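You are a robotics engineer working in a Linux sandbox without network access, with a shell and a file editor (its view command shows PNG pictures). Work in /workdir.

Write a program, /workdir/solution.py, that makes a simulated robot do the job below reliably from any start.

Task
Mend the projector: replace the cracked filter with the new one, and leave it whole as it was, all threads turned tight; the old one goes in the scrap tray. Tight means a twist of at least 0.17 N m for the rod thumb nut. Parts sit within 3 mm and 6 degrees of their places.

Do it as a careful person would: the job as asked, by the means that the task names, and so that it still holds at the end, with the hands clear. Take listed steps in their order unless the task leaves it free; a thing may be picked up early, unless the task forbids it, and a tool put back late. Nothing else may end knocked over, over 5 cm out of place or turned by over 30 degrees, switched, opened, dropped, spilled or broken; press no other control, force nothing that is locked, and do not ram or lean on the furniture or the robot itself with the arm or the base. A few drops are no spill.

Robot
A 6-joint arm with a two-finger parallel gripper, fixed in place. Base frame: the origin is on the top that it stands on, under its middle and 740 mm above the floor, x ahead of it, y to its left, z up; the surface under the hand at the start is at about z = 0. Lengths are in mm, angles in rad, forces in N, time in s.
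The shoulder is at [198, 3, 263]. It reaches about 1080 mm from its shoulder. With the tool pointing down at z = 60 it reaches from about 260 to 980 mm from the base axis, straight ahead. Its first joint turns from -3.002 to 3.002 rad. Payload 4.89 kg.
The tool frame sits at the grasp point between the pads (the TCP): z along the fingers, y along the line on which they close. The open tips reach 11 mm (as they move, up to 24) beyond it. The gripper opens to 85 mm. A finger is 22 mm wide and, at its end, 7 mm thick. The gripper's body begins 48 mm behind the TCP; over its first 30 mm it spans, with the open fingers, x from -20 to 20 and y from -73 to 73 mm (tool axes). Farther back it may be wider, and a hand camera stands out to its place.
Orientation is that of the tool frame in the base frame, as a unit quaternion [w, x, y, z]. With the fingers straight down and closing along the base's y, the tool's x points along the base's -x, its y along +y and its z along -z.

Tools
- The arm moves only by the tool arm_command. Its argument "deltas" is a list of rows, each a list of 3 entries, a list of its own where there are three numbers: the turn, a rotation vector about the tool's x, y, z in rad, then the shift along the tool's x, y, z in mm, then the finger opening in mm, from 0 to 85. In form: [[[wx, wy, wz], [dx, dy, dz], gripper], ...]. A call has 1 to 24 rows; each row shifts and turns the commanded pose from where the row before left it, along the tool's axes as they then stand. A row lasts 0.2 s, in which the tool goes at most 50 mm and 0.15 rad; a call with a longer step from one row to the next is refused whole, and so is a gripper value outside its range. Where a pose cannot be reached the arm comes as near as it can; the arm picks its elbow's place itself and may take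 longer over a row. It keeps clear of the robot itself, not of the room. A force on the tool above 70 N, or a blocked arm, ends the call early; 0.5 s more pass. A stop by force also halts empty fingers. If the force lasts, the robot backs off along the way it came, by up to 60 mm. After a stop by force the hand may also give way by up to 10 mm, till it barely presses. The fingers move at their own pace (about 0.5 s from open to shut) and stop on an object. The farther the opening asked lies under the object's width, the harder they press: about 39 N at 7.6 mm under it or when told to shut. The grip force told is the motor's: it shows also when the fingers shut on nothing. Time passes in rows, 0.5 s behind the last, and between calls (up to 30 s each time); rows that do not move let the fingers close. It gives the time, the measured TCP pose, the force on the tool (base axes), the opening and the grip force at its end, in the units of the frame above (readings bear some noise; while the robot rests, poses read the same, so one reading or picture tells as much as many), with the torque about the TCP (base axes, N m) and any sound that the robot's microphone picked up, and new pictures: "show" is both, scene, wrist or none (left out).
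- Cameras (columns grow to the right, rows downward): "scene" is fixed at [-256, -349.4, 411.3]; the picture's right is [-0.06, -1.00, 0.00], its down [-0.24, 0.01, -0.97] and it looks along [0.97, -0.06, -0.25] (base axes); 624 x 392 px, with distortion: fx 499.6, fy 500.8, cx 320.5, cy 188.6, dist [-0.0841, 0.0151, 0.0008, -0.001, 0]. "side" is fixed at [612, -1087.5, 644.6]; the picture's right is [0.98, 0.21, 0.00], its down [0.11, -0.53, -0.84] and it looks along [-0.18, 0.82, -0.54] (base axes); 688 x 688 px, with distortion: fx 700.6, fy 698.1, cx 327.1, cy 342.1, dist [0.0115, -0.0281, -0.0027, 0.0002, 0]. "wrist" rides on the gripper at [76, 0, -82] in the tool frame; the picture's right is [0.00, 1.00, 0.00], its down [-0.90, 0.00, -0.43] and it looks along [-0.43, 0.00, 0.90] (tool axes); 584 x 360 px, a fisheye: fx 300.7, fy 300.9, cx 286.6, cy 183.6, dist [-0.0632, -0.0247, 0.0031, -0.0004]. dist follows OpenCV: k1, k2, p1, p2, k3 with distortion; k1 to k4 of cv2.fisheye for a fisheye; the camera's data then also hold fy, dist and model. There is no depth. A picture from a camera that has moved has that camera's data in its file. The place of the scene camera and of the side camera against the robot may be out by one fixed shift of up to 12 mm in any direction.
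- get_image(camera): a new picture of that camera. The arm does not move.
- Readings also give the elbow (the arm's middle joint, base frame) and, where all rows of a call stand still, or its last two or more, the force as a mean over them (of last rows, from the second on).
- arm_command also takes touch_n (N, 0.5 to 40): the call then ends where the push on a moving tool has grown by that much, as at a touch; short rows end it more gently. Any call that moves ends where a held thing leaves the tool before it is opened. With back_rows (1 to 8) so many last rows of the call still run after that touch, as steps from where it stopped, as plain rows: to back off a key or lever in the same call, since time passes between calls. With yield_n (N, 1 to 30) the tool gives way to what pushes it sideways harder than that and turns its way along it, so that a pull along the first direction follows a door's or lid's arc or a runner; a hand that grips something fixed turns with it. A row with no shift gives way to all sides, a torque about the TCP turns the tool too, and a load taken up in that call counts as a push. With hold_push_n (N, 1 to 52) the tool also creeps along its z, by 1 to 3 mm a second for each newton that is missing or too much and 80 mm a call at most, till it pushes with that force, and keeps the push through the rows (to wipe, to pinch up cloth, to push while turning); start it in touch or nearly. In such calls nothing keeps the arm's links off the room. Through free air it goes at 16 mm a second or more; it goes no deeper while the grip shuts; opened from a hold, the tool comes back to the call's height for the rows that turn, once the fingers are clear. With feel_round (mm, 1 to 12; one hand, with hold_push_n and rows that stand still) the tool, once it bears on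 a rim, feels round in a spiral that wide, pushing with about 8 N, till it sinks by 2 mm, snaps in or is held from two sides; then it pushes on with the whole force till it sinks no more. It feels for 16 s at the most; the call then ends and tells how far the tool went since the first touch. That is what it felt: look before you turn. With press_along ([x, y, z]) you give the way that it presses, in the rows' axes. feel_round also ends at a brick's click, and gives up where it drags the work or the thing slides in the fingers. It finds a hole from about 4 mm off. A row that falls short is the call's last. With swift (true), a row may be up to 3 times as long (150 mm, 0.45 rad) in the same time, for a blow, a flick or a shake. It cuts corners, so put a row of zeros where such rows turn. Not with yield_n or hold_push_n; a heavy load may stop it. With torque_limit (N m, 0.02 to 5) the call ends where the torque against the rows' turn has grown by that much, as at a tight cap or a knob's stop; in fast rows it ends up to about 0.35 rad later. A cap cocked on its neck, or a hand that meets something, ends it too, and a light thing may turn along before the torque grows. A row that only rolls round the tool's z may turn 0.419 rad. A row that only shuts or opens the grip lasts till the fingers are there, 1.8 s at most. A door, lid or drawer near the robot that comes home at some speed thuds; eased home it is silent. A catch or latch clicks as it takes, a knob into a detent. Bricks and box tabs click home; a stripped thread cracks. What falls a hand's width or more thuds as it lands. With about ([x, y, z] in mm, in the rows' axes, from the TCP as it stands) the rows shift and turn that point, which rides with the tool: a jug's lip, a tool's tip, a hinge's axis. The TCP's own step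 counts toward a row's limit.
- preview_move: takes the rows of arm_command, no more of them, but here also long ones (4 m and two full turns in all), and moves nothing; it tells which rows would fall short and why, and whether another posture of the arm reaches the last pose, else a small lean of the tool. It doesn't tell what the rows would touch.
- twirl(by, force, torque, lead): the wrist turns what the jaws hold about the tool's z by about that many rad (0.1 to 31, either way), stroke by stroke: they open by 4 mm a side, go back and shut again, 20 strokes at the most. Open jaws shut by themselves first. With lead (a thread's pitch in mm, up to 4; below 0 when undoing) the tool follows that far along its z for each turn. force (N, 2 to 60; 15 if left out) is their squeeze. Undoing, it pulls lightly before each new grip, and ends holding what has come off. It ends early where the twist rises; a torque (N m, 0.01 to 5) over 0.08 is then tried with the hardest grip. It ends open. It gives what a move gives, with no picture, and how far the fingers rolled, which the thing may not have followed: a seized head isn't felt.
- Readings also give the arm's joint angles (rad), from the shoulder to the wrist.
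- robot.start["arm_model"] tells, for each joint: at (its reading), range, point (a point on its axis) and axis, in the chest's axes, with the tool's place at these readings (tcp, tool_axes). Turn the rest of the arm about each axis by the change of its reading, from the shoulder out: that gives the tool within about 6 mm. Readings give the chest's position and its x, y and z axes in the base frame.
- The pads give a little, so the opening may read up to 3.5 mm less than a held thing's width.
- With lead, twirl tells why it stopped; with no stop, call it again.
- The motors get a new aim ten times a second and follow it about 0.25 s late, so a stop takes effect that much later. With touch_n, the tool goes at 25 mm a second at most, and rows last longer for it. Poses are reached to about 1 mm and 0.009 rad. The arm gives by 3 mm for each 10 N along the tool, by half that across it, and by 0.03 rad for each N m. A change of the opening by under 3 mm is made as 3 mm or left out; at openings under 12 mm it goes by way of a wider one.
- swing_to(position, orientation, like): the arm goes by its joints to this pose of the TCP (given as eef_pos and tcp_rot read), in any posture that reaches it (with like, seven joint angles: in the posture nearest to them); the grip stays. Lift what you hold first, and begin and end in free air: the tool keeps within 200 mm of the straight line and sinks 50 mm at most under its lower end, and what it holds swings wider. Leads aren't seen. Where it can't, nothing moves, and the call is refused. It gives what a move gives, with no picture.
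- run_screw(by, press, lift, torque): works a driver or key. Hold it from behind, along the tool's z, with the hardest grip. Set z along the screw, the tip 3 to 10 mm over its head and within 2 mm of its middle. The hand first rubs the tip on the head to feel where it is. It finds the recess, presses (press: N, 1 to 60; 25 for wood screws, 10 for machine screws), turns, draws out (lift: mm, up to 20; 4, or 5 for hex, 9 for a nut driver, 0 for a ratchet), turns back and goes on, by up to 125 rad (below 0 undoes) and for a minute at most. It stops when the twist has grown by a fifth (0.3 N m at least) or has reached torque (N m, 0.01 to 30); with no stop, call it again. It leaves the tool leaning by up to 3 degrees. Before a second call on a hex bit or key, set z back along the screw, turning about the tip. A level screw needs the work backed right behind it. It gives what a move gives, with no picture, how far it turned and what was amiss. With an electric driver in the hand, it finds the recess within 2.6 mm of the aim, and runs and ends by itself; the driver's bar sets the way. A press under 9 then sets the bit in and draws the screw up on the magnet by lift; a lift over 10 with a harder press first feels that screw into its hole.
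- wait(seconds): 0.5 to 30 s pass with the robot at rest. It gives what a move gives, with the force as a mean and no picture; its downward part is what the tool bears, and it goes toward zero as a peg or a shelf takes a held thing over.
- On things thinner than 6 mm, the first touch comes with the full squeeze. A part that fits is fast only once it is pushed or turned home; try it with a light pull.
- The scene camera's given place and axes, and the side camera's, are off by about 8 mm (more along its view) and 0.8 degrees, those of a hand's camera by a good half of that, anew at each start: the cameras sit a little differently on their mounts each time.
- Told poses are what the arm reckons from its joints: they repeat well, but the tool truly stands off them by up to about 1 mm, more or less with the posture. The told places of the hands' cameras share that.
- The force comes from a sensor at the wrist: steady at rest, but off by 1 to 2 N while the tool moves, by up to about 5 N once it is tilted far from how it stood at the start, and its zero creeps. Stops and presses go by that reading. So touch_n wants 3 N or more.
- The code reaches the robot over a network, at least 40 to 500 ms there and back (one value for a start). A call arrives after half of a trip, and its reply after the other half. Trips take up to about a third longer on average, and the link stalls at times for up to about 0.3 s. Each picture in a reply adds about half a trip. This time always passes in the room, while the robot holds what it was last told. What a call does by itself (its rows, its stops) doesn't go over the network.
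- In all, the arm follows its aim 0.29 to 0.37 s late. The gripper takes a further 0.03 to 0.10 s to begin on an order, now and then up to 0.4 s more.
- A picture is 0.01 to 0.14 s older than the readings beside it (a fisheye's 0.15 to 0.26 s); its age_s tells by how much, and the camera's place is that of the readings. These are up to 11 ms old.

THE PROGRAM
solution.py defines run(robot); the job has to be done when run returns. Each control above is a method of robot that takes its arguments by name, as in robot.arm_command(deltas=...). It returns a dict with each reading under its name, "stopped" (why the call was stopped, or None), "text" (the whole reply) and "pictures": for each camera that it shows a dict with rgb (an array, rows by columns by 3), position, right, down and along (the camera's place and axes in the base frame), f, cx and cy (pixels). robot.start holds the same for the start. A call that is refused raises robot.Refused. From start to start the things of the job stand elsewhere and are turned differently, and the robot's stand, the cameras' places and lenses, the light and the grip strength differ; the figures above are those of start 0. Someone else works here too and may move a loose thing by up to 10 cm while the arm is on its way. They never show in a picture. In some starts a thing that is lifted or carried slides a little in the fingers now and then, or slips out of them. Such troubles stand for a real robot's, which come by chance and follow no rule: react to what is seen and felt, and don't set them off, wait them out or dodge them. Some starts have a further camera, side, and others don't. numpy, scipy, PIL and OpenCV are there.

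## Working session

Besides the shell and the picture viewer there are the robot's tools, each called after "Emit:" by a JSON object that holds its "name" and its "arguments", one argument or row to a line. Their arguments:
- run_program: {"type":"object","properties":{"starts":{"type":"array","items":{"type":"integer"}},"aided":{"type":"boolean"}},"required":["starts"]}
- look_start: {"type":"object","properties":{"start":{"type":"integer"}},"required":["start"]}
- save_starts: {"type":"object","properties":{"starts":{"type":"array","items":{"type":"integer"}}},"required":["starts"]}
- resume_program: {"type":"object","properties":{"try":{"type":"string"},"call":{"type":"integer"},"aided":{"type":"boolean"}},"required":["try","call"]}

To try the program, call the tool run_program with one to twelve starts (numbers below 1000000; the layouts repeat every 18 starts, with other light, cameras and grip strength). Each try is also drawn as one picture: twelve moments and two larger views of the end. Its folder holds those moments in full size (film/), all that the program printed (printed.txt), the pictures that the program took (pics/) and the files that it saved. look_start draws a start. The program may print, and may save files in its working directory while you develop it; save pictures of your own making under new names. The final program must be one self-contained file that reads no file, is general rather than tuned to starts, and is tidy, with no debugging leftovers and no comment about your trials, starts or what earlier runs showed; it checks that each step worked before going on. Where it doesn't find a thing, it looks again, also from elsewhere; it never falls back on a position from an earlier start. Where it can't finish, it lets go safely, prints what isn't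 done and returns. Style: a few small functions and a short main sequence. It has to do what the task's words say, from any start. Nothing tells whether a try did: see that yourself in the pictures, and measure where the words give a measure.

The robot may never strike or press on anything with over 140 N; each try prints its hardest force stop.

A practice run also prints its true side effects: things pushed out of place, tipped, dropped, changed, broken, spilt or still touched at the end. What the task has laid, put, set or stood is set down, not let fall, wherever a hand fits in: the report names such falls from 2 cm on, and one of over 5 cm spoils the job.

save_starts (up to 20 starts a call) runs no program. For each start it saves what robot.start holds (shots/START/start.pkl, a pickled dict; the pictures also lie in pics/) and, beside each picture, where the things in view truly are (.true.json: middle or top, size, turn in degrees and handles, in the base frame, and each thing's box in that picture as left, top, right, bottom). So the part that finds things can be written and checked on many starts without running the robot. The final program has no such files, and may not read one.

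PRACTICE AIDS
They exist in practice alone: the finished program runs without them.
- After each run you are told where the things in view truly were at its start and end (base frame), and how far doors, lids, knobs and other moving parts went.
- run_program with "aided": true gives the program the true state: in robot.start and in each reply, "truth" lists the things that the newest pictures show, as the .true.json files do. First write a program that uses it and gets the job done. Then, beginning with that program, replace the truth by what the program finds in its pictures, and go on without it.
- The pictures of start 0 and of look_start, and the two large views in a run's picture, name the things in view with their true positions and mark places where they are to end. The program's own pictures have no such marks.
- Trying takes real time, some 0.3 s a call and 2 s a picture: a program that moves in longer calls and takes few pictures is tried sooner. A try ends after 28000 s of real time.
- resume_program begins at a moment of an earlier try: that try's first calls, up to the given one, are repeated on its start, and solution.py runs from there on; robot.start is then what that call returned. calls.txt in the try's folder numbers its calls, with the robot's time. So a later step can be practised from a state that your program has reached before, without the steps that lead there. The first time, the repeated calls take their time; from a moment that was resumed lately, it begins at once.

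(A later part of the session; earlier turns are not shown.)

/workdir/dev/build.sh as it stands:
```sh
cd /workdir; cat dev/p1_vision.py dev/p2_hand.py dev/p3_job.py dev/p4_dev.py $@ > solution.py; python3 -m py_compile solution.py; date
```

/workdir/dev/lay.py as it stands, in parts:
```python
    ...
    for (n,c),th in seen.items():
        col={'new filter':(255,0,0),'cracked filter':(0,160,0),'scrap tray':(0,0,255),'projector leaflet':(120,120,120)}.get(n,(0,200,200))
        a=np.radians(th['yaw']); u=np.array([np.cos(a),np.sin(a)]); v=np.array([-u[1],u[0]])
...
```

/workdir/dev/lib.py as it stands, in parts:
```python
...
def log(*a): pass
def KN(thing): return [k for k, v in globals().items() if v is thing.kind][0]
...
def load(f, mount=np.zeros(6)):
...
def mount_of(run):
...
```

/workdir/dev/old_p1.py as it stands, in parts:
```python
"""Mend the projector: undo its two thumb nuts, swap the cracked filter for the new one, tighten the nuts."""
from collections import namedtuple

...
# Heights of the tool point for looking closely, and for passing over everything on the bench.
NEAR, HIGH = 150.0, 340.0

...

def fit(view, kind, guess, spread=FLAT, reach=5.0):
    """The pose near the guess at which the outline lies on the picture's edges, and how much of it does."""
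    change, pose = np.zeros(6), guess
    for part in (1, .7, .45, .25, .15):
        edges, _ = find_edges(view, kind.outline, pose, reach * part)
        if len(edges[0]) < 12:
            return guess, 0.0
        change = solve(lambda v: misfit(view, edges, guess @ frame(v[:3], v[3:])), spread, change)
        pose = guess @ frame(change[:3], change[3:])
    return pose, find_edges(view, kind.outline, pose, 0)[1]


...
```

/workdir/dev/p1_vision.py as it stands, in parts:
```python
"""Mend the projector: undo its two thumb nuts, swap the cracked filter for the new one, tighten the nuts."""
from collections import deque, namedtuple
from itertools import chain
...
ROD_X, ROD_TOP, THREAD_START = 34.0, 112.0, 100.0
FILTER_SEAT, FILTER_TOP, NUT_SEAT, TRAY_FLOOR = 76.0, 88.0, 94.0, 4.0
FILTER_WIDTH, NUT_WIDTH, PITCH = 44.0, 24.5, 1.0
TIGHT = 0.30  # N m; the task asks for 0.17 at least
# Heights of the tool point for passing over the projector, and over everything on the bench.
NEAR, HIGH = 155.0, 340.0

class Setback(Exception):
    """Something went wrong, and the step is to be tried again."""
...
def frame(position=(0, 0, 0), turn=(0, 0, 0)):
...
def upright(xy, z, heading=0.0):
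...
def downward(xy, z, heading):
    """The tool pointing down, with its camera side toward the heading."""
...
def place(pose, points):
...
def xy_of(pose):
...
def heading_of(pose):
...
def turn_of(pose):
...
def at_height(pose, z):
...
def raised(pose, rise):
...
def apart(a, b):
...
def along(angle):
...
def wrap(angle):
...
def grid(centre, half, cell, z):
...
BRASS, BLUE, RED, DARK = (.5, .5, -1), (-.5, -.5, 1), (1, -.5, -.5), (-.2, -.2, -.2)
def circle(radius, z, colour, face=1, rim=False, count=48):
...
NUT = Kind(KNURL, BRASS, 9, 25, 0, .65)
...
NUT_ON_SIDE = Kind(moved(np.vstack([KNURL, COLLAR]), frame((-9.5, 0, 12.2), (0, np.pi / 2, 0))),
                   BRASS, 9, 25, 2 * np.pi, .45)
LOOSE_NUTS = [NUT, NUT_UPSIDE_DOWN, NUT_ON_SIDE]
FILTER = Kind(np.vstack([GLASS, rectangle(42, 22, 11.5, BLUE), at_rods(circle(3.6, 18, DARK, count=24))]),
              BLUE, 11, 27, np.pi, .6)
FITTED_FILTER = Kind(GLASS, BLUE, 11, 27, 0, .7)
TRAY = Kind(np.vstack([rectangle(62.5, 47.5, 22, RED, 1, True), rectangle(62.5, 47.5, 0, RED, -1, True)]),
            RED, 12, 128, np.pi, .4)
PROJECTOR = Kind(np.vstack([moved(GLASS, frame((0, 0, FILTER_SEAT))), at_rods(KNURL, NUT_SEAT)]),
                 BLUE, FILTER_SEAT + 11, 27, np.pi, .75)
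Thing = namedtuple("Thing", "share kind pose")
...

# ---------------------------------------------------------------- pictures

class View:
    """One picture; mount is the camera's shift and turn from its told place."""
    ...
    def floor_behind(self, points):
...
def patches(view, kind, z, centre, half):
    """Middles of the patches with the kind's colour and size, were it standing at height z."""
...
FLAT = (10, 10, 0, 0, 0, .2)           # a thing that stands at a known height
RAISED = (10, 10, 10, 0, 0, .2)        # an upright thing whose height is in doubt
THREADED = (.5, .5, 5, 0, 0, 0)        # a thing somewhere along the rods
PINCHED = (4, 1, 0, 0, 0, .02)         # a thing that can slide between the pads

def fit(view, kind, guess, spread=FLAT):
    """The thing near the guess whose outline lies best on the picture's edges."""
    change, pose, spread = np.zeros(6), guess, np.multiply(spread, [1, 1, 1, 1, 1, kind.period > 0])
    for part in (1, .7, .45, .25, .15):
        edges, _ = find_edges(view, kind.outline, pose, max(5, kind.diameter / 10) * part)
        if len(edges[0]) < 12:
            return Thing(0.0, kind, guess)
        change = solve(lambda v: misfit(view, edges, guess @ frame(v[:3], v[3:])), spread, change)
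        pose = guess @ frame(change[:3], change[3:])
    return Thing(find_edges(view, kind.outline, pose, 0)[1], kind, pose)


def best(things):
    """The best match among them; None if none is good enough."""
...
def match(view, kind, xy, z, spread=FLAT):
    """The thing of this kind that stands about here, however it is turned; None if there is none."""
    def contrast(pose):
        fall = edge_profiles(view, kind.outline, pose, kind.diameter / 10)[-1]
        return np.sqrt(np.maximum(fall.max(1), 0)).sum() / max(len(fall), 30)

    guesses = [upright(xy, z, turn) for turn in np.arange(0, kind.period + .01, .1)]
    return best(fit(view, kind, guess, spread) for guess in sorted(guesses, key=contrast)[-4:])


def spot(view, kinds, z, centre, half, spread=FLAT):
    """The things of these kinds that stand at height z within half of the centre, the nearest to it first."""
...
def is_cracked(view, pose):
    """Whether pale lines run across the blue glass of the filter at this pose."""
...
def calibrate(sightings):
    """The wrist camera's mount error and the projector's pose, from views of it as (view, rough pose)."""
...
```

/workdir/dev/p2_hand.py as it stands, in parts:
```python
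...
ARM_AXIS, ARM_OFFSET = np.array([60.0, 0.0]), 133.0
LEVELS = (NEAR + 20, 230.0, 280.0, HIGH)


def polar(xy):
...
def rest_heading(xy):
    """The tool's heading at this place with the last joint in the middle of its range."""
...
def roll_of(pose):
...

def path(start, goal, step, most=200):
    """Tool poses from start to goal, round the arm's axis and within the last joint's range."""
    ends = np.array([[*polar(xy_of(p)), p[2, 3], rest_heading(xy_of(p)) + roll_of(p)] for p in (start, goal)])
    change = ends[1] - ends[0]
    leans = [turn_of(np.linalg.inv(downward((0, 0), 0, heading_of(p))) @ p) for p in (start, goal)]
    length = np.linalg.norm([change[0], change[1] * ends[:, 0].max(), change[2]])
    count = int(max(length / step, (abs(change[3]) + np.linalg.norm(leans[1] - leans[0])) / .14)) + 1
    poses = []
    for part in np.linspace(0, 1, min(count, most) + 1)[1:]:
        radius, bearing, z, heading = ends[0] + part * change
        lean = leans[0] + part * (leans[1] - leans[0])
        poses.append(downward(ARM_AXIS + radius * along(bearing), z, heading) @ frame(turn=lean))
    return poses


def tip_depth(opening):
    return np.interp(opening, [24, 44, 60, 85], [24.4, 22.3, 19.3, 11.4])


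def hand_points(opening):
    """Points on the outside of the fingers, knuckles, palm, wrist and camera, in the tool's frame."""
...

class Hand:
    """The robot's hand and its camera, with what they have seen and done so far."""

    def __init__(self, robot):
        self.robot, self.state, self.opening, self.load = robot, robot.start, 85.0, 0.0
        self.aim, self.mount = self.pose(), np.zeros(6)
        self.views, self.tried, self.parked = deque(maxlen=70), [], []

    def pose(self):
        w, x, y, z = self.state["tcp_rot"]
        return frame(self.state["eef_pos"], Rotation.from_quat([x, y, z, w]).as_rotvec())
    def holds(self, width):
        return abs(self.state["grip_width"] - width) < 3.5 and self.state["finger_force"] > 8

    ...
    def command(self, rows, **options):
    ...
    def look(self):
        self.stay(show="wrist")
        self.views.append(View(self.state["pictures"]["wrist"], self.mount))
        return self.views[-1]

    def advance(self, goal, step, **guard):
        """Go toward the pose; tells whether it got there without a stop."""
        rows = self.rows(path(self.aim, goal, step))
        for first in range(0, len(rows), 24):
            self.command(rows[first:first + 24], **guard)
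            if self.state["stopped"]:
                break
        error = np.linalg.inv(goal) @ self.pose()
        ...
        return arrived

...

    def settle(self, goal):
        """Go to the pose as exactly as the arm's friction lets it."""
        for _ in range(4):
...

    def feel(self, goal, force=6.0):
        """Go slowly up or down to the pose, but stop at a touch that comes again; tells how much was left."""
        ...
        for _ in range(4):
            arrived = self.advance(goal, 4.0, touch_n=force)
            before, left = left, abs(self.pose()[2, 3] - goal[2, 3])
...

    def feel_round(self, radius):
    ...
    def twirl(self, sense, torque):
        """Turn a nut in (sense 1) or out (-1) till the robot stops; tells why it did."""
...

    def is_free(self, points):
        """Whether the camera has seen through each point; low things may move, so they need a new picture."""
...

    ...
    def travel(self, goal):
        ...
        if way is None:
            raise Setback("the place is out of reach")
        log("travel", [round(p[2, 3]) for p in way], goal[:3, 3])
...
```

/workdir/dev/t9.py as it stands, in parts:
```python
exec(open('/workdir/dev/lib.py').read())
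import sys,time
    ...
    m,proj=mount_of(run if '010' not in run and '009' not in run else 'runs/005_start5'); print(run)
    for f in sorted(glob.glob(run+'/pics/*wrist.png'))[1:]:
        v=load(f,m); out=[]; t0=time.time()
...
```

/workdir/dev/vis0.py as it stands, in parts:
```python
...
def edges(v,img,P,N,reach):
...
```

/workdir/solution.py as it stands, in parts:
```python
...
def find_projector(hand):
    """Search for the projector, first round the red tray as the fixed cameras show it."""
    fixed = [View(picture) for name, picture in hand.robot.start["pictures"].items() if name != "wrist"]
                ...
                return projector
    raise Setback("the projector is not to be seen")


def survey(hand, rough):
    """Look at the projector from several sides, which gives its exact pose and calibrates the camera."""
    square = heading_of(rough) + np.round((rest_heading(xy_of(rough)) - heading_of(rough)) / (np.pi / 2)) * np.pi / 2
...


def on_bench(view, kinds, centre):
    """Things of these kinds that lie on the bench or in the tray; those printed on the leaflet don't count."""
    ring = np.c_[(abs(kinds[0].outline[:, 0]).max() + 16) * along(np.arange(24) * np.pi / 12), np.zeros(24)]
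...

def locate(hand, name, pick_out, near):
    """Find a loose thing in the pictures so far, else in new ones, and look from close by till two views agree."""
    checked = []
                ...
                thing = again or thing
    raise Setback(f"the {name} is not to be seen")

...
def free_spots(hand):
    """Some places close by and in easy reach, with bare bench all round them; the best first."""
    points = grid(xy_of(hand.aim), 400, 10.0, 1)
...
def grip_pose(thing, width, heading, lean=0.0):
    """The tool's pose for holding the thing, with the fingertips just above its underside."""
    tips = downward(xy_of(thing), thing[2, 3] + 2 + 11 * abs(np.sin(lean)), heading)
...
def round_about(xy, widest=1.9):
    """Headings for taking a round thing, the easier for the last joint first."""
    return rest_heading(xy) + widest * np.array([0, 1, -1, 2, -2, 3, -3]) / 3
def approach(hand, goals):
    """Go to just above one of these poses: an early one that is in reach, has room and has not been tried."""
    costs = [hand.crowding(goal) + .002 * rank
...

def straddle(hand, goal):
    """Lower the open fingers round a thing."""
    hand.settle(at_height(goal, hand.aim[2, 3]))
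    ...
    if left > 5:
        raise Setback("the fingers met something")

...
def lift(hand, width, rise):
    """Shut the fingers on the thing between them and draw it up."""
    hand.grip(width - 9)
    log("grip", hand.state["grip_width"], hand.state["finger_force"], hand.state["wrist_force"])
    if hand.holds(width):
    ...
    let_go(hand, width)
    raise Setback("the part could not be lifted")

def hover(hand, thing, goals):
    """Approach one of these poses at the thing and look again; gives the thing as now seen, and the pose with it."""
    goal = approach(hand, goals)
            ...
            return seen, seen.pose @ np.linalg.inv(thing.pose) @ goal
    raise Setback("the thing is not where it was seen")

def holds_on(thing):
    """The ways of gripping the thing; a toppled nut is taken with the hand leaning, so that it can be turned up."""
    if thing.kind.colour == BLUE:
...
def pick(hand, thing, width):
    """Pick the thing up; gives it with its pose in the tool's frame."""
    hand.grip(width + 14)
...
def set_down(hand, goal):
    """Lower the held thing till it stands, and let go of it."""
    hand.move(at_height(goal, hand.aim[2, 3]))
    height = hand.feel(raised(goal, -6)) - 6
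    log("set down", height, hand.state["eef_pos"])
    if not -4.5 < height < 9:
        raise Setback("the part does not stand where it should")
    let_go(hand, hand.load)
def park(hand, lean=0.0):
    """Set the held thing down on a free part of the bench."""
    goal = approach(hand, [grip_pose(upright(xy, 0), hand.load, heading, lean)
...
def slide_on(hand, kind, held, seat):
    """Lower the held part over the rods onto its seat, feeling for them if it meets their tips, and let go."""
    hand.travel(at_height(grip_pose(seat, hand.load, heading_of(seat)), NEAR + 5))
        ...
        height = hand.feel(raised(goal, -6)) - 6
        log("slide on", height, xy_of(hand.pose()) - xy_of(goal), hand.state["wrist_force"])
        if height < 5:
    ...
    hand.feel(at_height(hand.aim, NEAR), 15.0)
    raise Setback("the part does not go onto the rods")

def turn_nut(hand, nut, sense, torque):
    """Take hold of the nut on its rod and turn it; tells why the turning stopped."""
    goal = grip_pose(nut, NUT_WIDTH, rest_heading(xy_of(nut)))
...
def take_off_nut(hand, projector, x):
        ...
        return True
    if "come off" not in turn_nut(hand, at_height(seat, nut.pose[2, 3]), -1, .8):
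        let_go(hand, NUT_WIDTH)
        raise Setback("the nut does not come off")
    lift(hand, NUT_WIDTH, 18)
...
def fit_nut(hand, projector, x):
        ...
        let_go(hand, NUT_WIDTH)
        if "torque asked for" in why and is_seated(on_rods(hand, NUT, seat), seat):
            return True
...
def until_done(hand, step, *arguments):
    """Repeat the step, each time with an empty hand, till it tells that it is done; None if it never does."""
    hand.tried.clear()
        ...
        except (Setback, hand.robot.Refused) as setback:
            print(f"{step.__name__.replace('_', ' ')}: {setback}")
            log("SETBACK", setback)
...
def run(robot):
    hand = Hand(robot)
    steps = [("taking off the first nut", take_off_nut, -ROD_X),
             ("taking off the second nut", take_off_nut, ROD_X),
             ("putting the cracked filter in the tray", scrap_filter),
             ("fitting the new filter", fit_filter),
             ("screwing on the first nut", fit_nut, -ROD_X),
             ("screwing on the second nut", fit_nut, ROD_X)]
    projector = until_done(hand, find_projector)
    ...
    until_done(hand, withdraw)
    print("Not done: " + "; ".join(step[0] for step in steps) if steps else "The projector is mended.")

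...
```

View /tmp/m1.png

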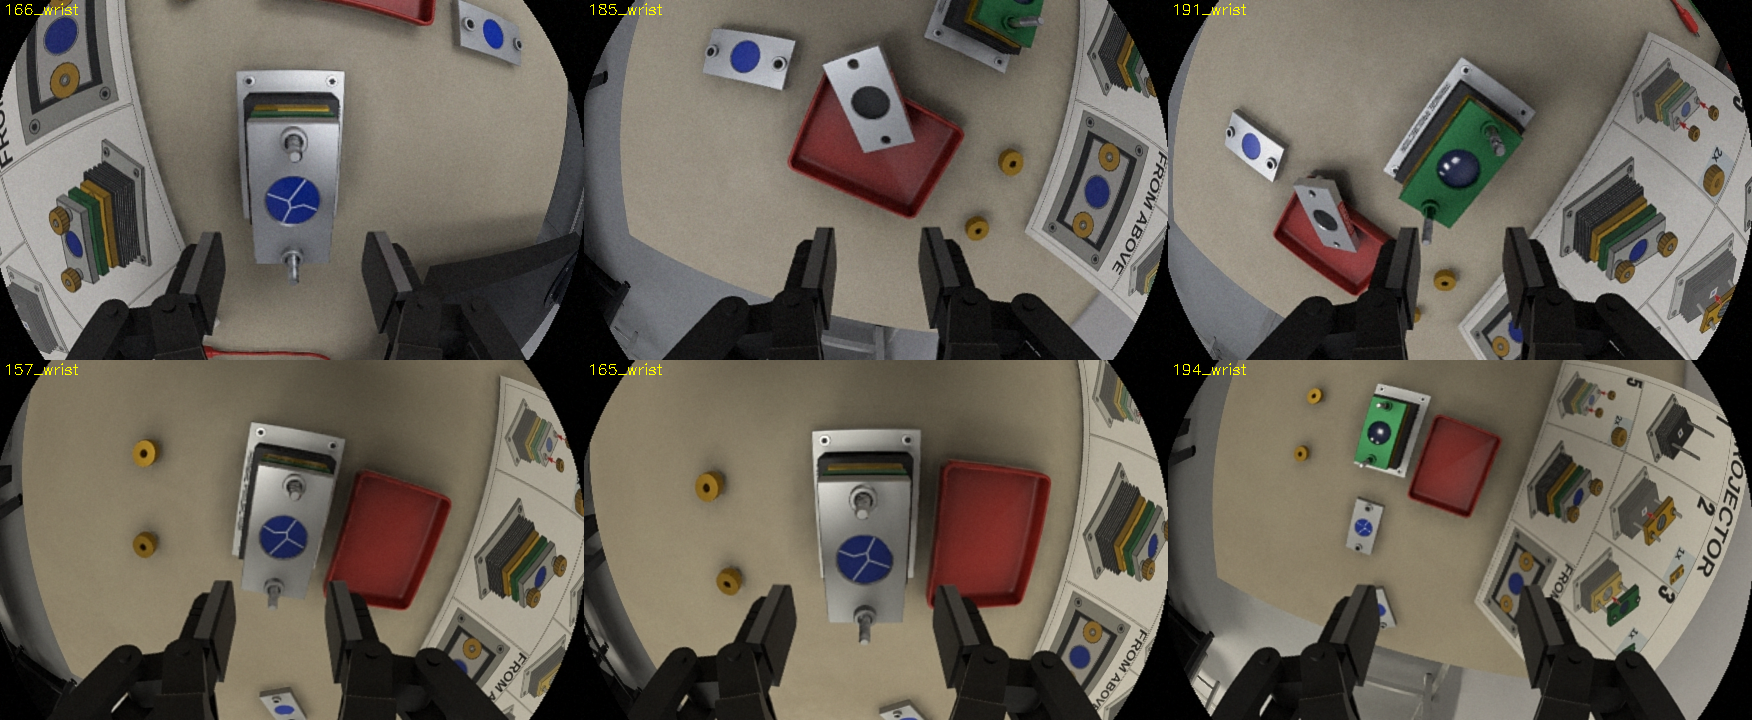

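View /tmp/m.png

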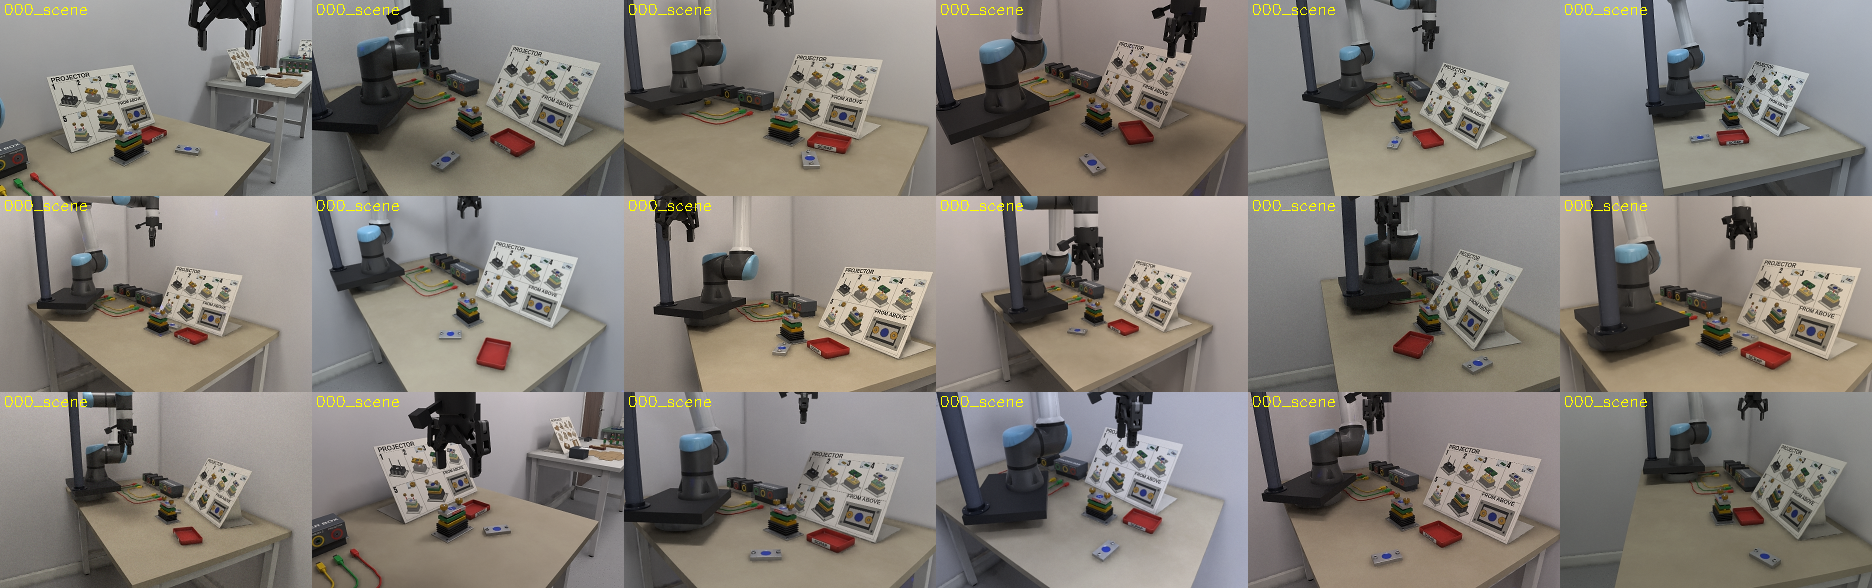

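```bash
cd /workdir; python3 - <<'E'
s=open('dev/p1_vision.py').read()
s=s.replace('''def fit(view, kind, guess, spread=FLAT):
    """The thing near the guess whose outline lies best on the picture's edges."""''','''def fit(view, kind, guess, spread=FLAT, reach=5.0):
    """The thing within reach (mm) of the guess whose outline lies best on the picture's edges."""''')
s=s.replace("pose, max(5, kind.diameter / 10) * part)","pose, reach * part)")
s=s.replace("    return best(fit(view, kind, guess, spread) for guess in sorted(guesses, key=contrast)[-4:])",
"    return best(fit(view, kind, guess, spread, max(5, kind.diameter / 10))\n                for guess in sorted(guesses, key=contrast)[-4:])")
s=s.replace("NEAR, HIGH = 155.0, 340.0","NEAR, HIGH = 150.0, 340.0")
s=s.replace("from collections import deque, namedtuple","from collections import namedtuple")
open('dev/p1_vision.py','w').write(s)

s=open('dev/p2_hand.py').read()
s=s.replace("LEVELS = (NEAR + 20, 230.0, 280.0, HIGH)\n","")
old=s[s.index('def path('):s.index('def tip_depth')]
new='''def path(start, goals, step):
    """Tool poses from start by way of the goals, round the arm's axis and within the last joint's range."""
    poses = []
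    for pair in zip([start, *goals], goals):
        first, last = (np.r_[polar(xy_of(p)), p[2, 3], rest_heading(xy_of(p)) + roll_of(p),
                             turn_of(np.linalg.inv(downward((0, 0), 0, heading_of(p))) @ p)] for p in pair)
        change = last - first
        length = np.linalg.norm(change[:3] * [1, max(first[0], last[0]), 1])
        count = int(max(length / step, (abs(change[3]) + np.linalg.norm(change[4:])) / .14)) + 1
        for radius, bearing, z, heading, *lean in np.linspace(first, last, count + 1)[1:]:
            poses.append(downward(ARM_AXIS + radius * along(bearing), z, heading) @ frame(turn=lean))
    return poses


'''
s=s.replace(old,new)
s=s.replace('''class Hand:
    """The robot's hand and its camera, with what they have seen and done so far."""
''','''class Room:
    """A map of the heights down to which the room has been seen to be free."""
    CELL, LEVELS = 5.0, (1, 8, 16, 25, 35, 45, 55, 65, ROD_TOP + 3, 135, 160, 190, 220)

    def __init__(self, views=()):
        self.cells, self.views = grid((400, 0), 1000, self.CELL, 0)[..., :2], []
        self.heights = np.full(self.cells.shape[:2], np.inf)
        for view in views:
            self.add(view)

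    def add(self, view):
        self.views.append(view)
        near = np.linalg.norm(self.cells - view.origin[:2], axis=-1) < 500
        for z in self.LEVELS:
            doubt = near & (self.heights > z)
            free = view.floor_behind(np.c_[self.cells[doubt], np.full(doubt.sum(), z)]) < z
            self.heights[doubt] = np.where(free, z, self.heights[doubt])

    def depths(self, points, margin):
        """How far each point lies under the highest thing that may stand within the margin (mm) of it."""
        heights = ndimage.maximum_filter(self.heights, int(2 * margin / self.CELL) + 1)
        index = np.moveaxis((points[..., 1::-1] - self.cells[0, 0, ::-1]) / self.CELL, -1, 0)
        return ndimage.map_coordinates(heights, index, order=0, cval=np.inf) - points[..., 2]


class Hand:
    """The robot's hand and its camera, with what they have seen and done so far."""
''')
s=s.replace('''        self.aim, self.mount = self.pose(), np.zeros(6)
        self.views, self.tried, self.parked = deque(maxlen=70), [], []
''','''        self.aim, self.mount, self.room = self.pose(), np.zeros(6), Room()
        self.tried, self.placed = [], []
''')
s=s.replace('''        self.views.append(View(self.state["pictures"]["wrist"], self.mount))
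        return self.views[-1]
''','''        self.room.add(View(self.state["pictures"]["wrist"], self.mount))
        return self.room.views[-1]
''')
old=s[s.index('    def advance('):s.index('    def settle(')]
new='''    def advance(self, goals, step, **guard):
        """Go toward these poses in turn; tells whether it got to the last without a stop."""
        rows = self.rows(path(self.aim, goals, step))
        for first in range(0, len(rows), 24):
            self.command(rows[first:first + 24], **guard)
            if self.state["stopped"]:
                break
        error = np.linalg.inv(goals[-1]) @ self.pose()
        arrived = not self.state["stopped"] and np.linalg.norm(error[:3, 3]) < 6
        # Half of a small error is friction, the other half is taken as drift of the commanded pose.
        self.aim = goals[-1] @ frame(error[:3, 3] / 2, turn_of(error) / 2) if arrived else self.pose()
        return arrived

    def move(self, *goals):
        if not self.advance(goals, 35.0):
            raise Setback("the arm was stopped on its way")

'''
s=s.replace(old,new)
s=s.replace("self.advance(goal, 4.0, touch_n=force)","self.advance([goal], 4.0, touch_n=force)")
old=s[s.index('    def is_free('):]
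new='''    def lowest(self, poses):
        """For each pose, the least height at which the hand and its load are seen to have room; HIGH at most."""
        body = np.vstack([hand_points(self.opening), [(x, y, 27) for x in (-42, -14, 14, 42) for y in (-22, 0, 22)]])
        depths = self.room.depths(np.array([place(at_height(pose, 0), body) for pose in poses]), 15)
        return np.minimum(depths.max(1) + 8, HIGH)

    def crowding(self, poses):
        """For each pose, how much of the room close round the hand is not seen to be free."""
        points = np.array([place(pose, hand_points(self.opening)) for pose in poses])
        return sum((self.room.depths(points, margin) > 0).mean(1) for margin in (0, 5, 10, 20))

    def reaches(self, *goals):
        poses = path(self.aim, goals, 35.0)
        poses = poses[::-(len(poses) // 24 + 1)][::-1]
        return "every row is in reach" in self.robot.preview_move(deltas=self.rows(poses))["text"]

    def route(self, goal, *beyond):
        """A way to above the goal that keeps low where there is room; None if no such way is in reach."""
        track = [at_height(self.aim, 0)] + path(at_height(self.aim, 0), [at_height(goal, 0)], 25.0)
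        least = min(self.aim[2, 3], goal[2, 3])
        needed = ndimage.maximum_filter1d(self.lowest(track), 3) if len(track) > 2 else np.zeros(2)
        for low, high in ((0, HIGH), (0, 280), (0, 230), (0, NEAR), (NEAR, HIGH), (230, HIGH)):
            heights = np.clip(needed, max(low, least), max(high, least))
            way = [at_height(pose, z) for pose, z in zip(track, heights)]
            way.append(at_height(goal, max(goal[2, 3], min(heights[-1], NEAR))))
            if self.reaches(*way, goal, *beyond):
                return way
        return None

    def travel(self, goal, *beyond):
        """Go to the pose, if it and those beyond it are in reach; tells whether they are."""
        way = self.route(goal, *beyond)
        if way:
            log("travel", [round(p[2, 3]) for p in way], goal[:3, 3])
            self.move(*way)
            if way[-1][2, 3] > goal[2, 3] + 1 and self.feel(goal, 7.0) > 3:
                raise Setback("something is in the way")
        return way is not None
'''
s=s.replace(old,new)
open('dev/p2_hand.py','w').write(s)
E
cat > dev/p3_job.py <<'E'


# ---------------------------------------------------------------- finding things

def views_from(hand, places, z):
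    """Pictures from above these (place, turn), taken one by one from as near as there is reach and known room."""
    for xy, turn in places:
        radius, bearing = polar(xy)
        for part in (0, .3, .6, 1):
            xy = ARM_AXIS + (radius + part * (520 - radius)) * along(bearing)
            goal = downward(xy, z, bearing + np.pi + turn)
            lowest = hand.lowest([goal])[0]
            if (lowest < HIGH or not hand.room.views) and hand.travel(at_height(goal, max(z, lowest))):
                yield hand.look()
                break


def views_of(hand, thing):
    return views_from(hand, [(xy_of(thing), turn) for turn in (0, -1.2, 1.2)], NEAR + 25)


def search(hand, centres):
    """Pictures from high up: first round these places, then all over the bench."""
    steps = (-70, -110), (-70, 110), (-240, 0), (120, -110), (120, 110), (-140, -280), (-140, 280)
    places = [place(upright(xy, 0, polar(xy)[1]), (*step, 0))[:2] for xy in centres for step in steps]
    places += [ARM_AXIS + radius * along(bearing) for radius in (400, 650) for bearing in np.arange(-1.5, 1.6, .5)]
    return views_from(hand, [(xy, 0) for xy in places], HIGH + 40)


def find_projector(hand):
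    """Search for the projector, first round the red tray as the fixed cameras show it."""
    fixed = [View(picture) for name, picture in hand.robot.start["pictures"].items() if name != "wrist"]
    for view in search(hand, [xy for view in fixed for xy in patches(view, TRAY, 0, (400, -100), 850)][:1]):
        for rough in spot(view, [PROJECTOR], 0, view.origin, 480, RAISED):
            if abs(rough.pose[2, 3]) < 30 and (projector := survey(hand, rough.pose)):
                return projector
    raise Setback("the projector is not to be seen")


def survey(hand, rough):
    """Look at the projector from several sides, which gives its exact pose and calibrates the camera."""
    square = heading_of(rough) + np.round((rest_heading(xy_of(rough)) - heading_of(rough)) / (np.pi / 2)) * np.pi / 2
    sightings = []
    for turn, back, side, z in ((0, 20, 0, 230), (-1, 15, 60, 160), (-1, 15, -60, 160), (0, 15, 60, 160),
                                (0, 15, -60, 160), (1, 15, 60, 160), (1, 15, -60, 160), (1, 20, 0, 150)):
        goal = downward(xy_of(rough), z, square + turn * np.pi / 2) @ frame((-back, side, 0))
        if hand.reaches(goal):
            hand.move(goal)
            view = hand.look()
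            sightings += [(view, thing.pose) for thing in spot(view, [PROJECTOR], 0, xy_of(rough), 50, RAISED)]
    if len(sightings) < 5:
        return None
    hand.mount, pose, share = calibrate(sightings)
    log("cal", len(sightings), hand.mount[:3], hand.mount[3:] * 1e3, xy_of(pose), np.degrees(heading_of(pose)), share)
    hand.room = Room(View(view.lens, hand.mount) for view in hand.room.views)
    return best([Thing(share, PROJECTOR, pose)])


def on_bench(view, kinds, centre):
    """Things of these kinds that lie on the bench or in the tray; those printed on the leaflet don't count."""
    ring = np.c_[(abs(kinds[0].outline[:, 0]).max() + 16) * along(np.arange(24) * np.pi / 12), np.zeros(24)]
    return (thing for thing in spot(view, kinds, 0, centre, 450)
            if np.isfinite(view.floor_behind(place(thing.pose, ring))).mean() > .3)


def locate(hand, name, pick_out, near):
    """Find a loose thing in the pictures so far, else in new ones, and look from close by till two views agree."""
    checked = []
    for view in chain(hand.room.views[:-30:-1], search(hand, [near])):
        for thing in pick_out(view, near):
            if any(apart(thing.pose, pose) < 20 for pose in checked):
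                continue
            checked.append(thing.pose)
            for closer in views_of(hand, thing.pose):
                again = next(pick_out(closer, xy_of(thing.pose)), None)
                log("found", name, again and (again.pose[:3, 3], np.degrees(heading_of(again.pose)), again.share, KN(again)), "rough", xy_of(thing.pose))
                if again and apart(again.pose, thing.pose) < thing.kind.diameter / 6:
                    return again
                thing = again or thing
    raise Setback(f"the {name} is not to be seen")


def locate_filter(hand, projector, cracked):
    def filters(view, near):
        return (thing for thing in on_bench(view, [FILTER], near) if is_cracked(view, thing.pose) == cracked)

    return (on_rods(hand, FITTED_FILTER, raised(projector, FILTER_SEAT))
            or locate(hand, "cracked filter" if cracked else "new filter", filters, xy_of(projector)))


def on_rods(hand, kind, seat):
    """The part that is on the rods, on this seat or over it; None if it shows from no side."""
    for view in views_of(hand, seat):
        things = [fit(view, kind, at_height(seat, z), THREADED) for z in np.arange(seat[2, 3], ROD_TOP + 1, 6)]
        log("on rods", KN(things[0]), [(t.share, (t.pose - seat)[:3, 3]) for t in [max(things, key=lambda t: t.share)]])
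        things = [thing for thing in things if seat[2, 3] - 7 < thing.pose[2, 3] < ROD_TOP + 4]
        if thing := best(thing for thing in things if apart(thing.pose, seat) < 3):
            return thing
    return None


def is_seated(thing, seat):
    return thing is not None and abs(thing.pose[2, 3] - seat[2, 3]) < 2


def free_spots(hand):
    """Some places close by and in easy reach, with bare bench all round them; the best first."""
    xy = hand.room.cells
    room = np.min([ndimage.distance_transform_edt(hand.room.heights < 5) * Room.CELL]
                  + [np.linalg.norm(xy - xy_of(other), axis=-1) for other in hand.placed], 0)
    radius, bearing = polar(xy)
    score = (np.minimum(room, 90) - .15 * np.linalg.norm(xy - xy_of(hand.aim), axis=-1)
             - .5 * np.maximum(abs(radius - 570) - 150, 0) - 300 * np.maximum(abs(bearing) - 1.4, 0))
    spots = []
    for _ in range(6):
        spots.append(xy.reshape(-1, 2)[np.where(room > 25, score, -np.inf).argmax()])
        room[np.linalg.norm(xy - spots[-1], axis=-1) < 60] = 0
    return spots


# ---------------------------------------------------------------- handling

def grip_pose(thing, width, heading, lean=0.0):
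    """The tool's pose for holding the thing, with the fingertips just above its underside."""
    tips = downward(xy_of(thing), thing[2, 3] + 2 + 11 * abs(np.sin(lean)), heading)
    return tips @ frame(turn=(0, lean, 0)) @ frame((0, 0, -tip_depth(width)))


def lengthwise(thing):
    """The headings along the thing that the last joint has in its range, the easier first."""
    rest = rest_heading(xy_of(thing))
    rolls = wrap(heading_of(thing) - rest + np.array([0, np.pi]))
    return [rest + roll for roll in sorted(rolls, key=abs) if abs(roll) < 2.75]


def round_about(xy, widest=1.9):
    """Headings for taking a round thing, the easier for the last joint first."""
    return rest_heading(xy) + widest * np.array([0, 1, -1, 2, -2, 3, -3]) / 3


def holds_on(thing):
    """The ways of gripping the thing; a toppled nut is taken with the hand leaning, so that it can be turned up."""
    if thing.kind.colour == BLUE:
        return [grip_pose(thing.pose, FILTER_WIDTH, heading) for heading in lengthwise(thing.pose)]
    on_side = heading_of(thing.pose) + np.array([0, .25, -.25, np.pi])
    return [grip_pose(thing.pose, NUT_WIDTH, heading, 0 if thing.kind is NUT else -.44)
            for heading in (on_side if thing.kind is NUT_ON_SIDE else round_about(xy_of(thing.pose)))]


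def approach(hand, goals):
    """Go to just above one of these poses: an early one that is in reach, has room and has not been tried."""
    tries = [sum(apart(goal, old) < 25 and abs(roll_of(goal) - roll_of(old)) < .3 for old in hand.tried)
             for goal in goals]
    costs = hand.crowding(goals) + .002 * np.arange(len(goals)) + .15 * np.array(tries)
    log("costs", costs[:14], costs.argmin(), costs.min())
    for goal in (goals[i] for i in np.argsort(costs)):
        hand.tried.append(goal)
        if hand.travel(raised(goal, 42), goal):
            return goal
    raise Setback("the place is out of reach")


def hover(hand, thing, goals):
    """Approach one of these poses at the thing and look again; gives the thing as now seen, and the pose with it."""
    goal = approach(hand, goals)
    view, kinds = hand.look(), LOOSE_NUTS if thing.kind.colour == BRASS else [thing.kind]
    for rise in (0, TRAY_FLOOR):
        seen = best(fit(view, kind, raised(thing.pose, rise)) for kind in kinds)
        log("hover", rise, seen and (xy_of(seen.pose) - xy_of(thing.pose), seen.share, KN(seen)))
        if seen and apart(seen.pose, thing.pose) < 8:
            return seen, seen.pose @ np.linalg.inv(thing.pose) @ goal
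    raise Setback("the thing is not where it was seen")


def over_rods(hand, goal):
    if not hand.travel(at_height(goal, NEAR), goal):
        raise Setback("the projector is out of reach")


def straddle(hand, goal):
    """Lower the open fingers round a thing."""
    hand.settle(at_height(goal, hand.aim[2, 3]))
    left = hand.feel(goal, 7.0)
    log("straddle", left, hand.pose()[:3, 3] - goal[:3, 3])
    if left > 5:
        raise Setback("the fingers met something")


def let_go(hand, width):
    hand.grip(width + 14)
    hand.move(raised(hand.aim, 42))


def lift(hand, width, rise):
    """Shut the fingers on the thing between them and draw it up."""
    hand.grip(width - 9)
    log("grip", hand.state["grip_width"], hand.state["finger_force"], hand.state["wrist_force"])
    if hand.holds(width):
        hand.load = width
        if hand.feel(raised(hand.aim, rise), 15.0) < 3:
            return
    let_go(hand, width)
    raise Setback("the part could not be lifted")


def pick(hand, thing, width):
    """Pick the thing up; gives it with its pose in the tool's frame."""
    hand.grip(width + 14)
    seen, goal = hover(hand, thing, holds_on(thing))
    if seen.kind is not thing.kind:
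        seen, goal = hover(hand, seen, holds_on(seen))
    straddle(hand, goal)
    held = seen._replace(pose=np.linalg.inv(hand.pose()) @ seen.pose)
    lift(hand, width, 42)
    return held


def set_down(hand, goal):
    """Lower the held thing till it stands, and let go of it."""
    height = hand.feel(raised(goal, -6)) - 6
    log("set down", height, hand.state["eef_pos"])
    hand.placed.append(goal)
    if not -4.5 < height < 9:
        raise Setback("the part does not stand where it should")
    let_go(hand, hand.load)


def park(hand, lean=0.0):
    """Set the held thing down on a free part of the bench."""
    set_down(hand, approach(hand, [grip_pose(upright(xy, 0), hand.load, heading, lean)
                                   for xy in free_spots(hand) for heading in round_about(xy, .6 if lean else 1.5)]))


def slide_on(hand, kind, held, seat):
    """Lower the held part over the rods onto its seat, feeling for them if it meets their tips, and let go."""
    grip = frame(held.pose[:3, 3] * [1, 0, 1], (np.pi, 0, 0))
    over_rods(hand, seat @ np.linalg.inv(grip))
    seen = fit(hand.look(), kind, hand.pose() @ grip, PINCHED)
    log("in hand", (np.linalg.inv(hand.pose()) @ seen.pose)[:3, 3], np.degrees(wrap(heading_of(seen.pose) - heading_of(hand.pose()))), seen.share, "was", held.pose[:3, 3])
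    goal = seat @ (np.linalg.inv(seen.pose) @ hand.pose() if seen.share > .5 else np.linalg.inv(grip))
    hand.settle(raised(goal, ROD_TOP - seat[2, 3] + 7))
    for radius in (4, 8, None):
        height = hand.feel(raised(goal, -6)) - 6
        log("slide on", height, xy_of(hand.pose()) - xy_of(goal), hand.state["wrist_force"])
        if height < 5:
            return let_go(hand, hand.load)
        if radius:
            hand.feel_round(radius)
            goal[:2, 3] = xy_of(hand.aim)
    hand.feel(at_height(hand.aim, NEAR), 15.0)
    raise Setback("the part does not go onto the rods")


def turn_nut(hand, seat, nut, sense, torque):
    """Take hold of the nut on its rod and turn it; tells why the turning stopped."""
    goal = grip_pose(at_height(seat, max(seat[2, 3], nut.pose[2, 3])), NUT_WIDTH, rest_heading(xy_of(seat)))
    hand.grip(NUT_WIDTH + 14)
    over_rods(hand, goal)
    straddle(hand, goal)
    return hand.twirl(sense, torque)


# ---------------------------------------------------------------- the steps of the job
# Each step first looks: it tells that it is done only if it sees so, and otherwise does what is missing.

def take_off_nut(hand, projector, x):
    seat = projector @ frame((x, 0, NUT_SEAT))
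    nut = on_rods(hand, NUT, seat)
    if nut is None:
        return True
    if "come off" not in turn_nut(hand, seat, nut, -1, .8):
        let_go(hand, NUT_WIDTH)
        raise Setback("the nut does not come off")
    lift(hand, NUT_WIDTH, 18)
    park(hand)
    return False


def scrap_filter(hand, projector):
    tray = locate(hand, "scrap tray", lambda view, near: on_bench(view, [TRAY], near), xy_of(projector))
    old = locate_filter(hand, projector, cracked=True)
    inside = (abs(place(np.linalg.inv(tray.pose) @ old.pose, FILTER.outline[:, :3])) < [62, 47, 30]).all()
    if inside and (any(apart(old.pose, pose) < 15 for pose in hand.placed) or len(hand.tried) > 6):
        return True
    pick(hand, old, FILTER_WIDTH)
    floor = raised(tray.pose, TRAY_FLOOR)
    set_down(hand, hover(hand, tray, [grip_pose(floor, FILTER_WIDTH, heading) for heading in lengthwise(floor)])[1])
    return False


def fit_filter(hand, projector):
    seat = upright(xy_of(projector), FILTER_SEAT, lengthwise(projector)[0])
    new = locate_filter(hand, projector, cracked=False)
    if is_seated(new, seat):
        return True
    slide_on(hand, FILTER, pick(hand, new, FILTER_WIDTH), seat)
    return False


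def fit_nut(hand, projector, x):
    seat = projector @ frame((x, 0, NUT_SEAT))
    nut = on_rods(hand, NUT, seat)
    if nut is None:
        loose = locate(hand, "nut", lambda view, near: on_bench(view, LOOSE_NUTS, near), xy_of(seat))
        held = pick(hand, loose, NUT_WIDTH)
        if held.kind is NUT:
            slide_on(hand, NUT, held, upright(xy_of(seat), THREAD_START, rest_heading(xy_of(seat))))
        else:
            park(hand, lean=.95)
        return False
    if nut.pose[2, 3] < THREAD_START + 4:
        why = turn_nut(hand, seat, nut, 1, TIGHT)
        let_go(hand, NUT_WIDTH)
        if "torque asked for" in why and is_seated(on_rods(hand, NUT, seat), seat):
            return True
    take_off_nut(hand, projector, x)
    return False


def withdraw(hand):
    return hand.travel(at_height(hand.aim, max(hand.aim[2, 3], 230)))


def until_done(hand, step, *arguments):
    """Repeat the step, each time with an empty hand, till it tells that it is done; None if it never does."""
    hand.tried.clear()
    for _ in range(12):
        try:
            if hand.load:
                park(hand)
            log("==", step.__name__, arguments[1:])
            if result := step(hand, *arguments):
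                return result
        except (Setback, hand.robot.Refused) as setback:
            print(f"{step.__name__.replace('_', ' ')}: {setback}")
            log("SETBACK", setback)
    return None


def run(robot):
    hand = Hand(robot)
    steps = [("taking off the first nut", take_off_nut, -ROD_X),
             ("taking off the second nut", take_off_nut, ROD_X),
             ("putting the cracked filter in the tray", scrap_filter),
             ("fitting the new filter", fit_filter),
             ("screwing on the first nut", fit_nut, -ROD_X),
             ("screwing on the second nut", fit_nut, ROD_X)]
    projector = until_done(hand, find_projector)
    while projector and steps and until_done(hand, steps[0][1], projector.pose, *steps[0][2:]):
        steps.pop(0)
    until_done(hand, withdraw)
    print("Not done: " + "; ".join(step[0] for step in steps) if steps else "The projector is mended.")
E
sh dev/build.sh
cat > dev/t10.py <<'E'
exec(open('/workdir/dev/lib.py').read())
import sys,time
tiles=[]
for run in sys.argv[1:]:
    m,proj=mount_of(run)
    fs=sorted(glob.glob(run+'/pics/*wrist.png'))[1:11]
    t0=time.time(); room=Room(load(f,m) for f in fs); dt=time.time()-t0
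    h=np.minimum(room.heights,255).astype(np.uint8)
    im=cv2.applyColorMap((255*np.sqrt(h/255)).astype(np.uint8),cv2.COLORMAP_TURBO)
    c=((xy_of(proj)-room.cells[0,0])/5).astype(int)
    im=cv2.resize(im[max(c[1]-100,0):max(c[1]-100,0)+200,c[0]-100:c[0]+100][::-1],None,fx=3,fy=3,interpolation=cv2.INTER_NEAREST)
    cv2.putText(im,run[5:],(5,20),0,.7,(255,255,255),2); tiles.append(im)
    class R: start={'tcp_rot':[0,0,1,0],'eef_pos':[*xy_of(proj),150]}
    hand=Hand(R); hand.room=room; hand.opening=15.5; hand.load=24.5
    t0=time.time(); sp=free_spots(hand); goals=[grip_pose(upright(xy,0),24.5,h) for xy in sp for h in round_about(xy,1.5)]; cr=hand.crowding(goals)
    print(run,'%.2f %.2f'%(dt,time.time()-t0),np.array(sp).tolist(),cr.reshape(6,7).min(1))
    for xy in sp:
        q=((xy-room.cells[0,0])/5-[c[0]-100,max(c[1]-100,0)])*3; cv2.circle(im,(int(q[0]),600-int(q[1])),5,(255,255,255),-1)
    hand.aim=downward(xy_of(proj),150,rest_heading(xy_of(proj))); hand.reaches=lambda *a:True
    print('   ',[round(p[2,3]) for p in hand.route(raised(goals[(cr+.002*np.arange(42)).argmin()],42))], [hand.lowest([downward(xy_of(proj),0,polar(xy_of(proj))[1]+np.pi+t)])[0].round() for t in (0,-1.2,1.2)])
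cv2.imwrite('/tmp/m.png',np.vstack([np.hstack(tiles[i:i+3]) for i in range(0,len(tiles),3)]))
E
export OMP_NUM_THREADS=1; python3 dev/t10.py runs/011_start{5,6,9,10,12,17}
```

```text
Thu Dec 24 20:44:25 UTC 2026
runs/011_start5 0.79 0.06 [[340.0, -560.0], [170.0, -590.0], [395.0, -585.0], [260.0, -595.0], [335.0, -385.0], [335.0, -495.0]] [0.   0.   0.   0.   0.17 0.  ]
    [170, 170, 170, 170, 170, 170, 100, 123, 123, 123, 123, 68, 68, 68] [np.float64(170.0), np.float64(170.0), np.float64(170.0)]
runs/011_start6 0.85 0.06 [[415.0, -375.0], [455.0, -420.0], [375.0, -330.0], [505.0, -455.0], [450.0, -155.0], [565.0, -460.0]] [0. 0. 0. 0. 0. 0.]
    [195, 195, 195, 170, 150, 150, 68, 68] [np.float64(195.0), np.float64(195.0), np.float64(195.0)]
runs/011_start9 0.79 0.06 [[385.0, -285.0], [175.0, -475.0], [390.0, -225.0], [180.0, -535.0], [220.0, -590.0], [160.0, -595.0]] [0.03 0.   0.02 0.   0.   0.  ]
    [195, 195, 195, 195, 195, 170, 170, 80, 68, 68, 68, 68] [np.float64(195.0), np.float64(195.0), np.float64(195.0)]
runs/011_start10 0.88 0.06 [[160.0, -560.0], [185.0, -495.0], [295.0, -680.0], [110.0, -595.0], [60.0, -685.0], [260.0, -630.0]] [0.   0.4  0.17 0.   0.   1.05]
    [340, 340, 340, 340, 340, 340, 340, 340, 340, 340, 340, 68, 68] [np.float64(340.0), np.float64(340.0), np.float64(170.0)]
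runs/011_start12 0.79 0.05 [[220.0, -435.0], [145.0, -475.0], [160.0, -415.0], [270.0, -400.0], [130.0, -535.0], [390.0, -405.0]] [0.   0.   0.   0.02 0.   0.  ]
    [170, 170, 170, 170, 170, 170, 150, 68, 68] [np.float64(170.0), np.float64(170.0), np.float64(170.0)]
runs/011_start17 0.68 0.05 [[635.0, -20.0], [695.0, -20.0], [575.0, -20.0], [485.0, 105.0], [490.0, 40.0], [490.0, 175.0]] [0. 0. 0. 0. 0. 0.]
    [170, 170, 170, 170, 150, 101, 68, 68] [np.float64(170.0), np.float64(170.0), np.float64(170.0)]
```

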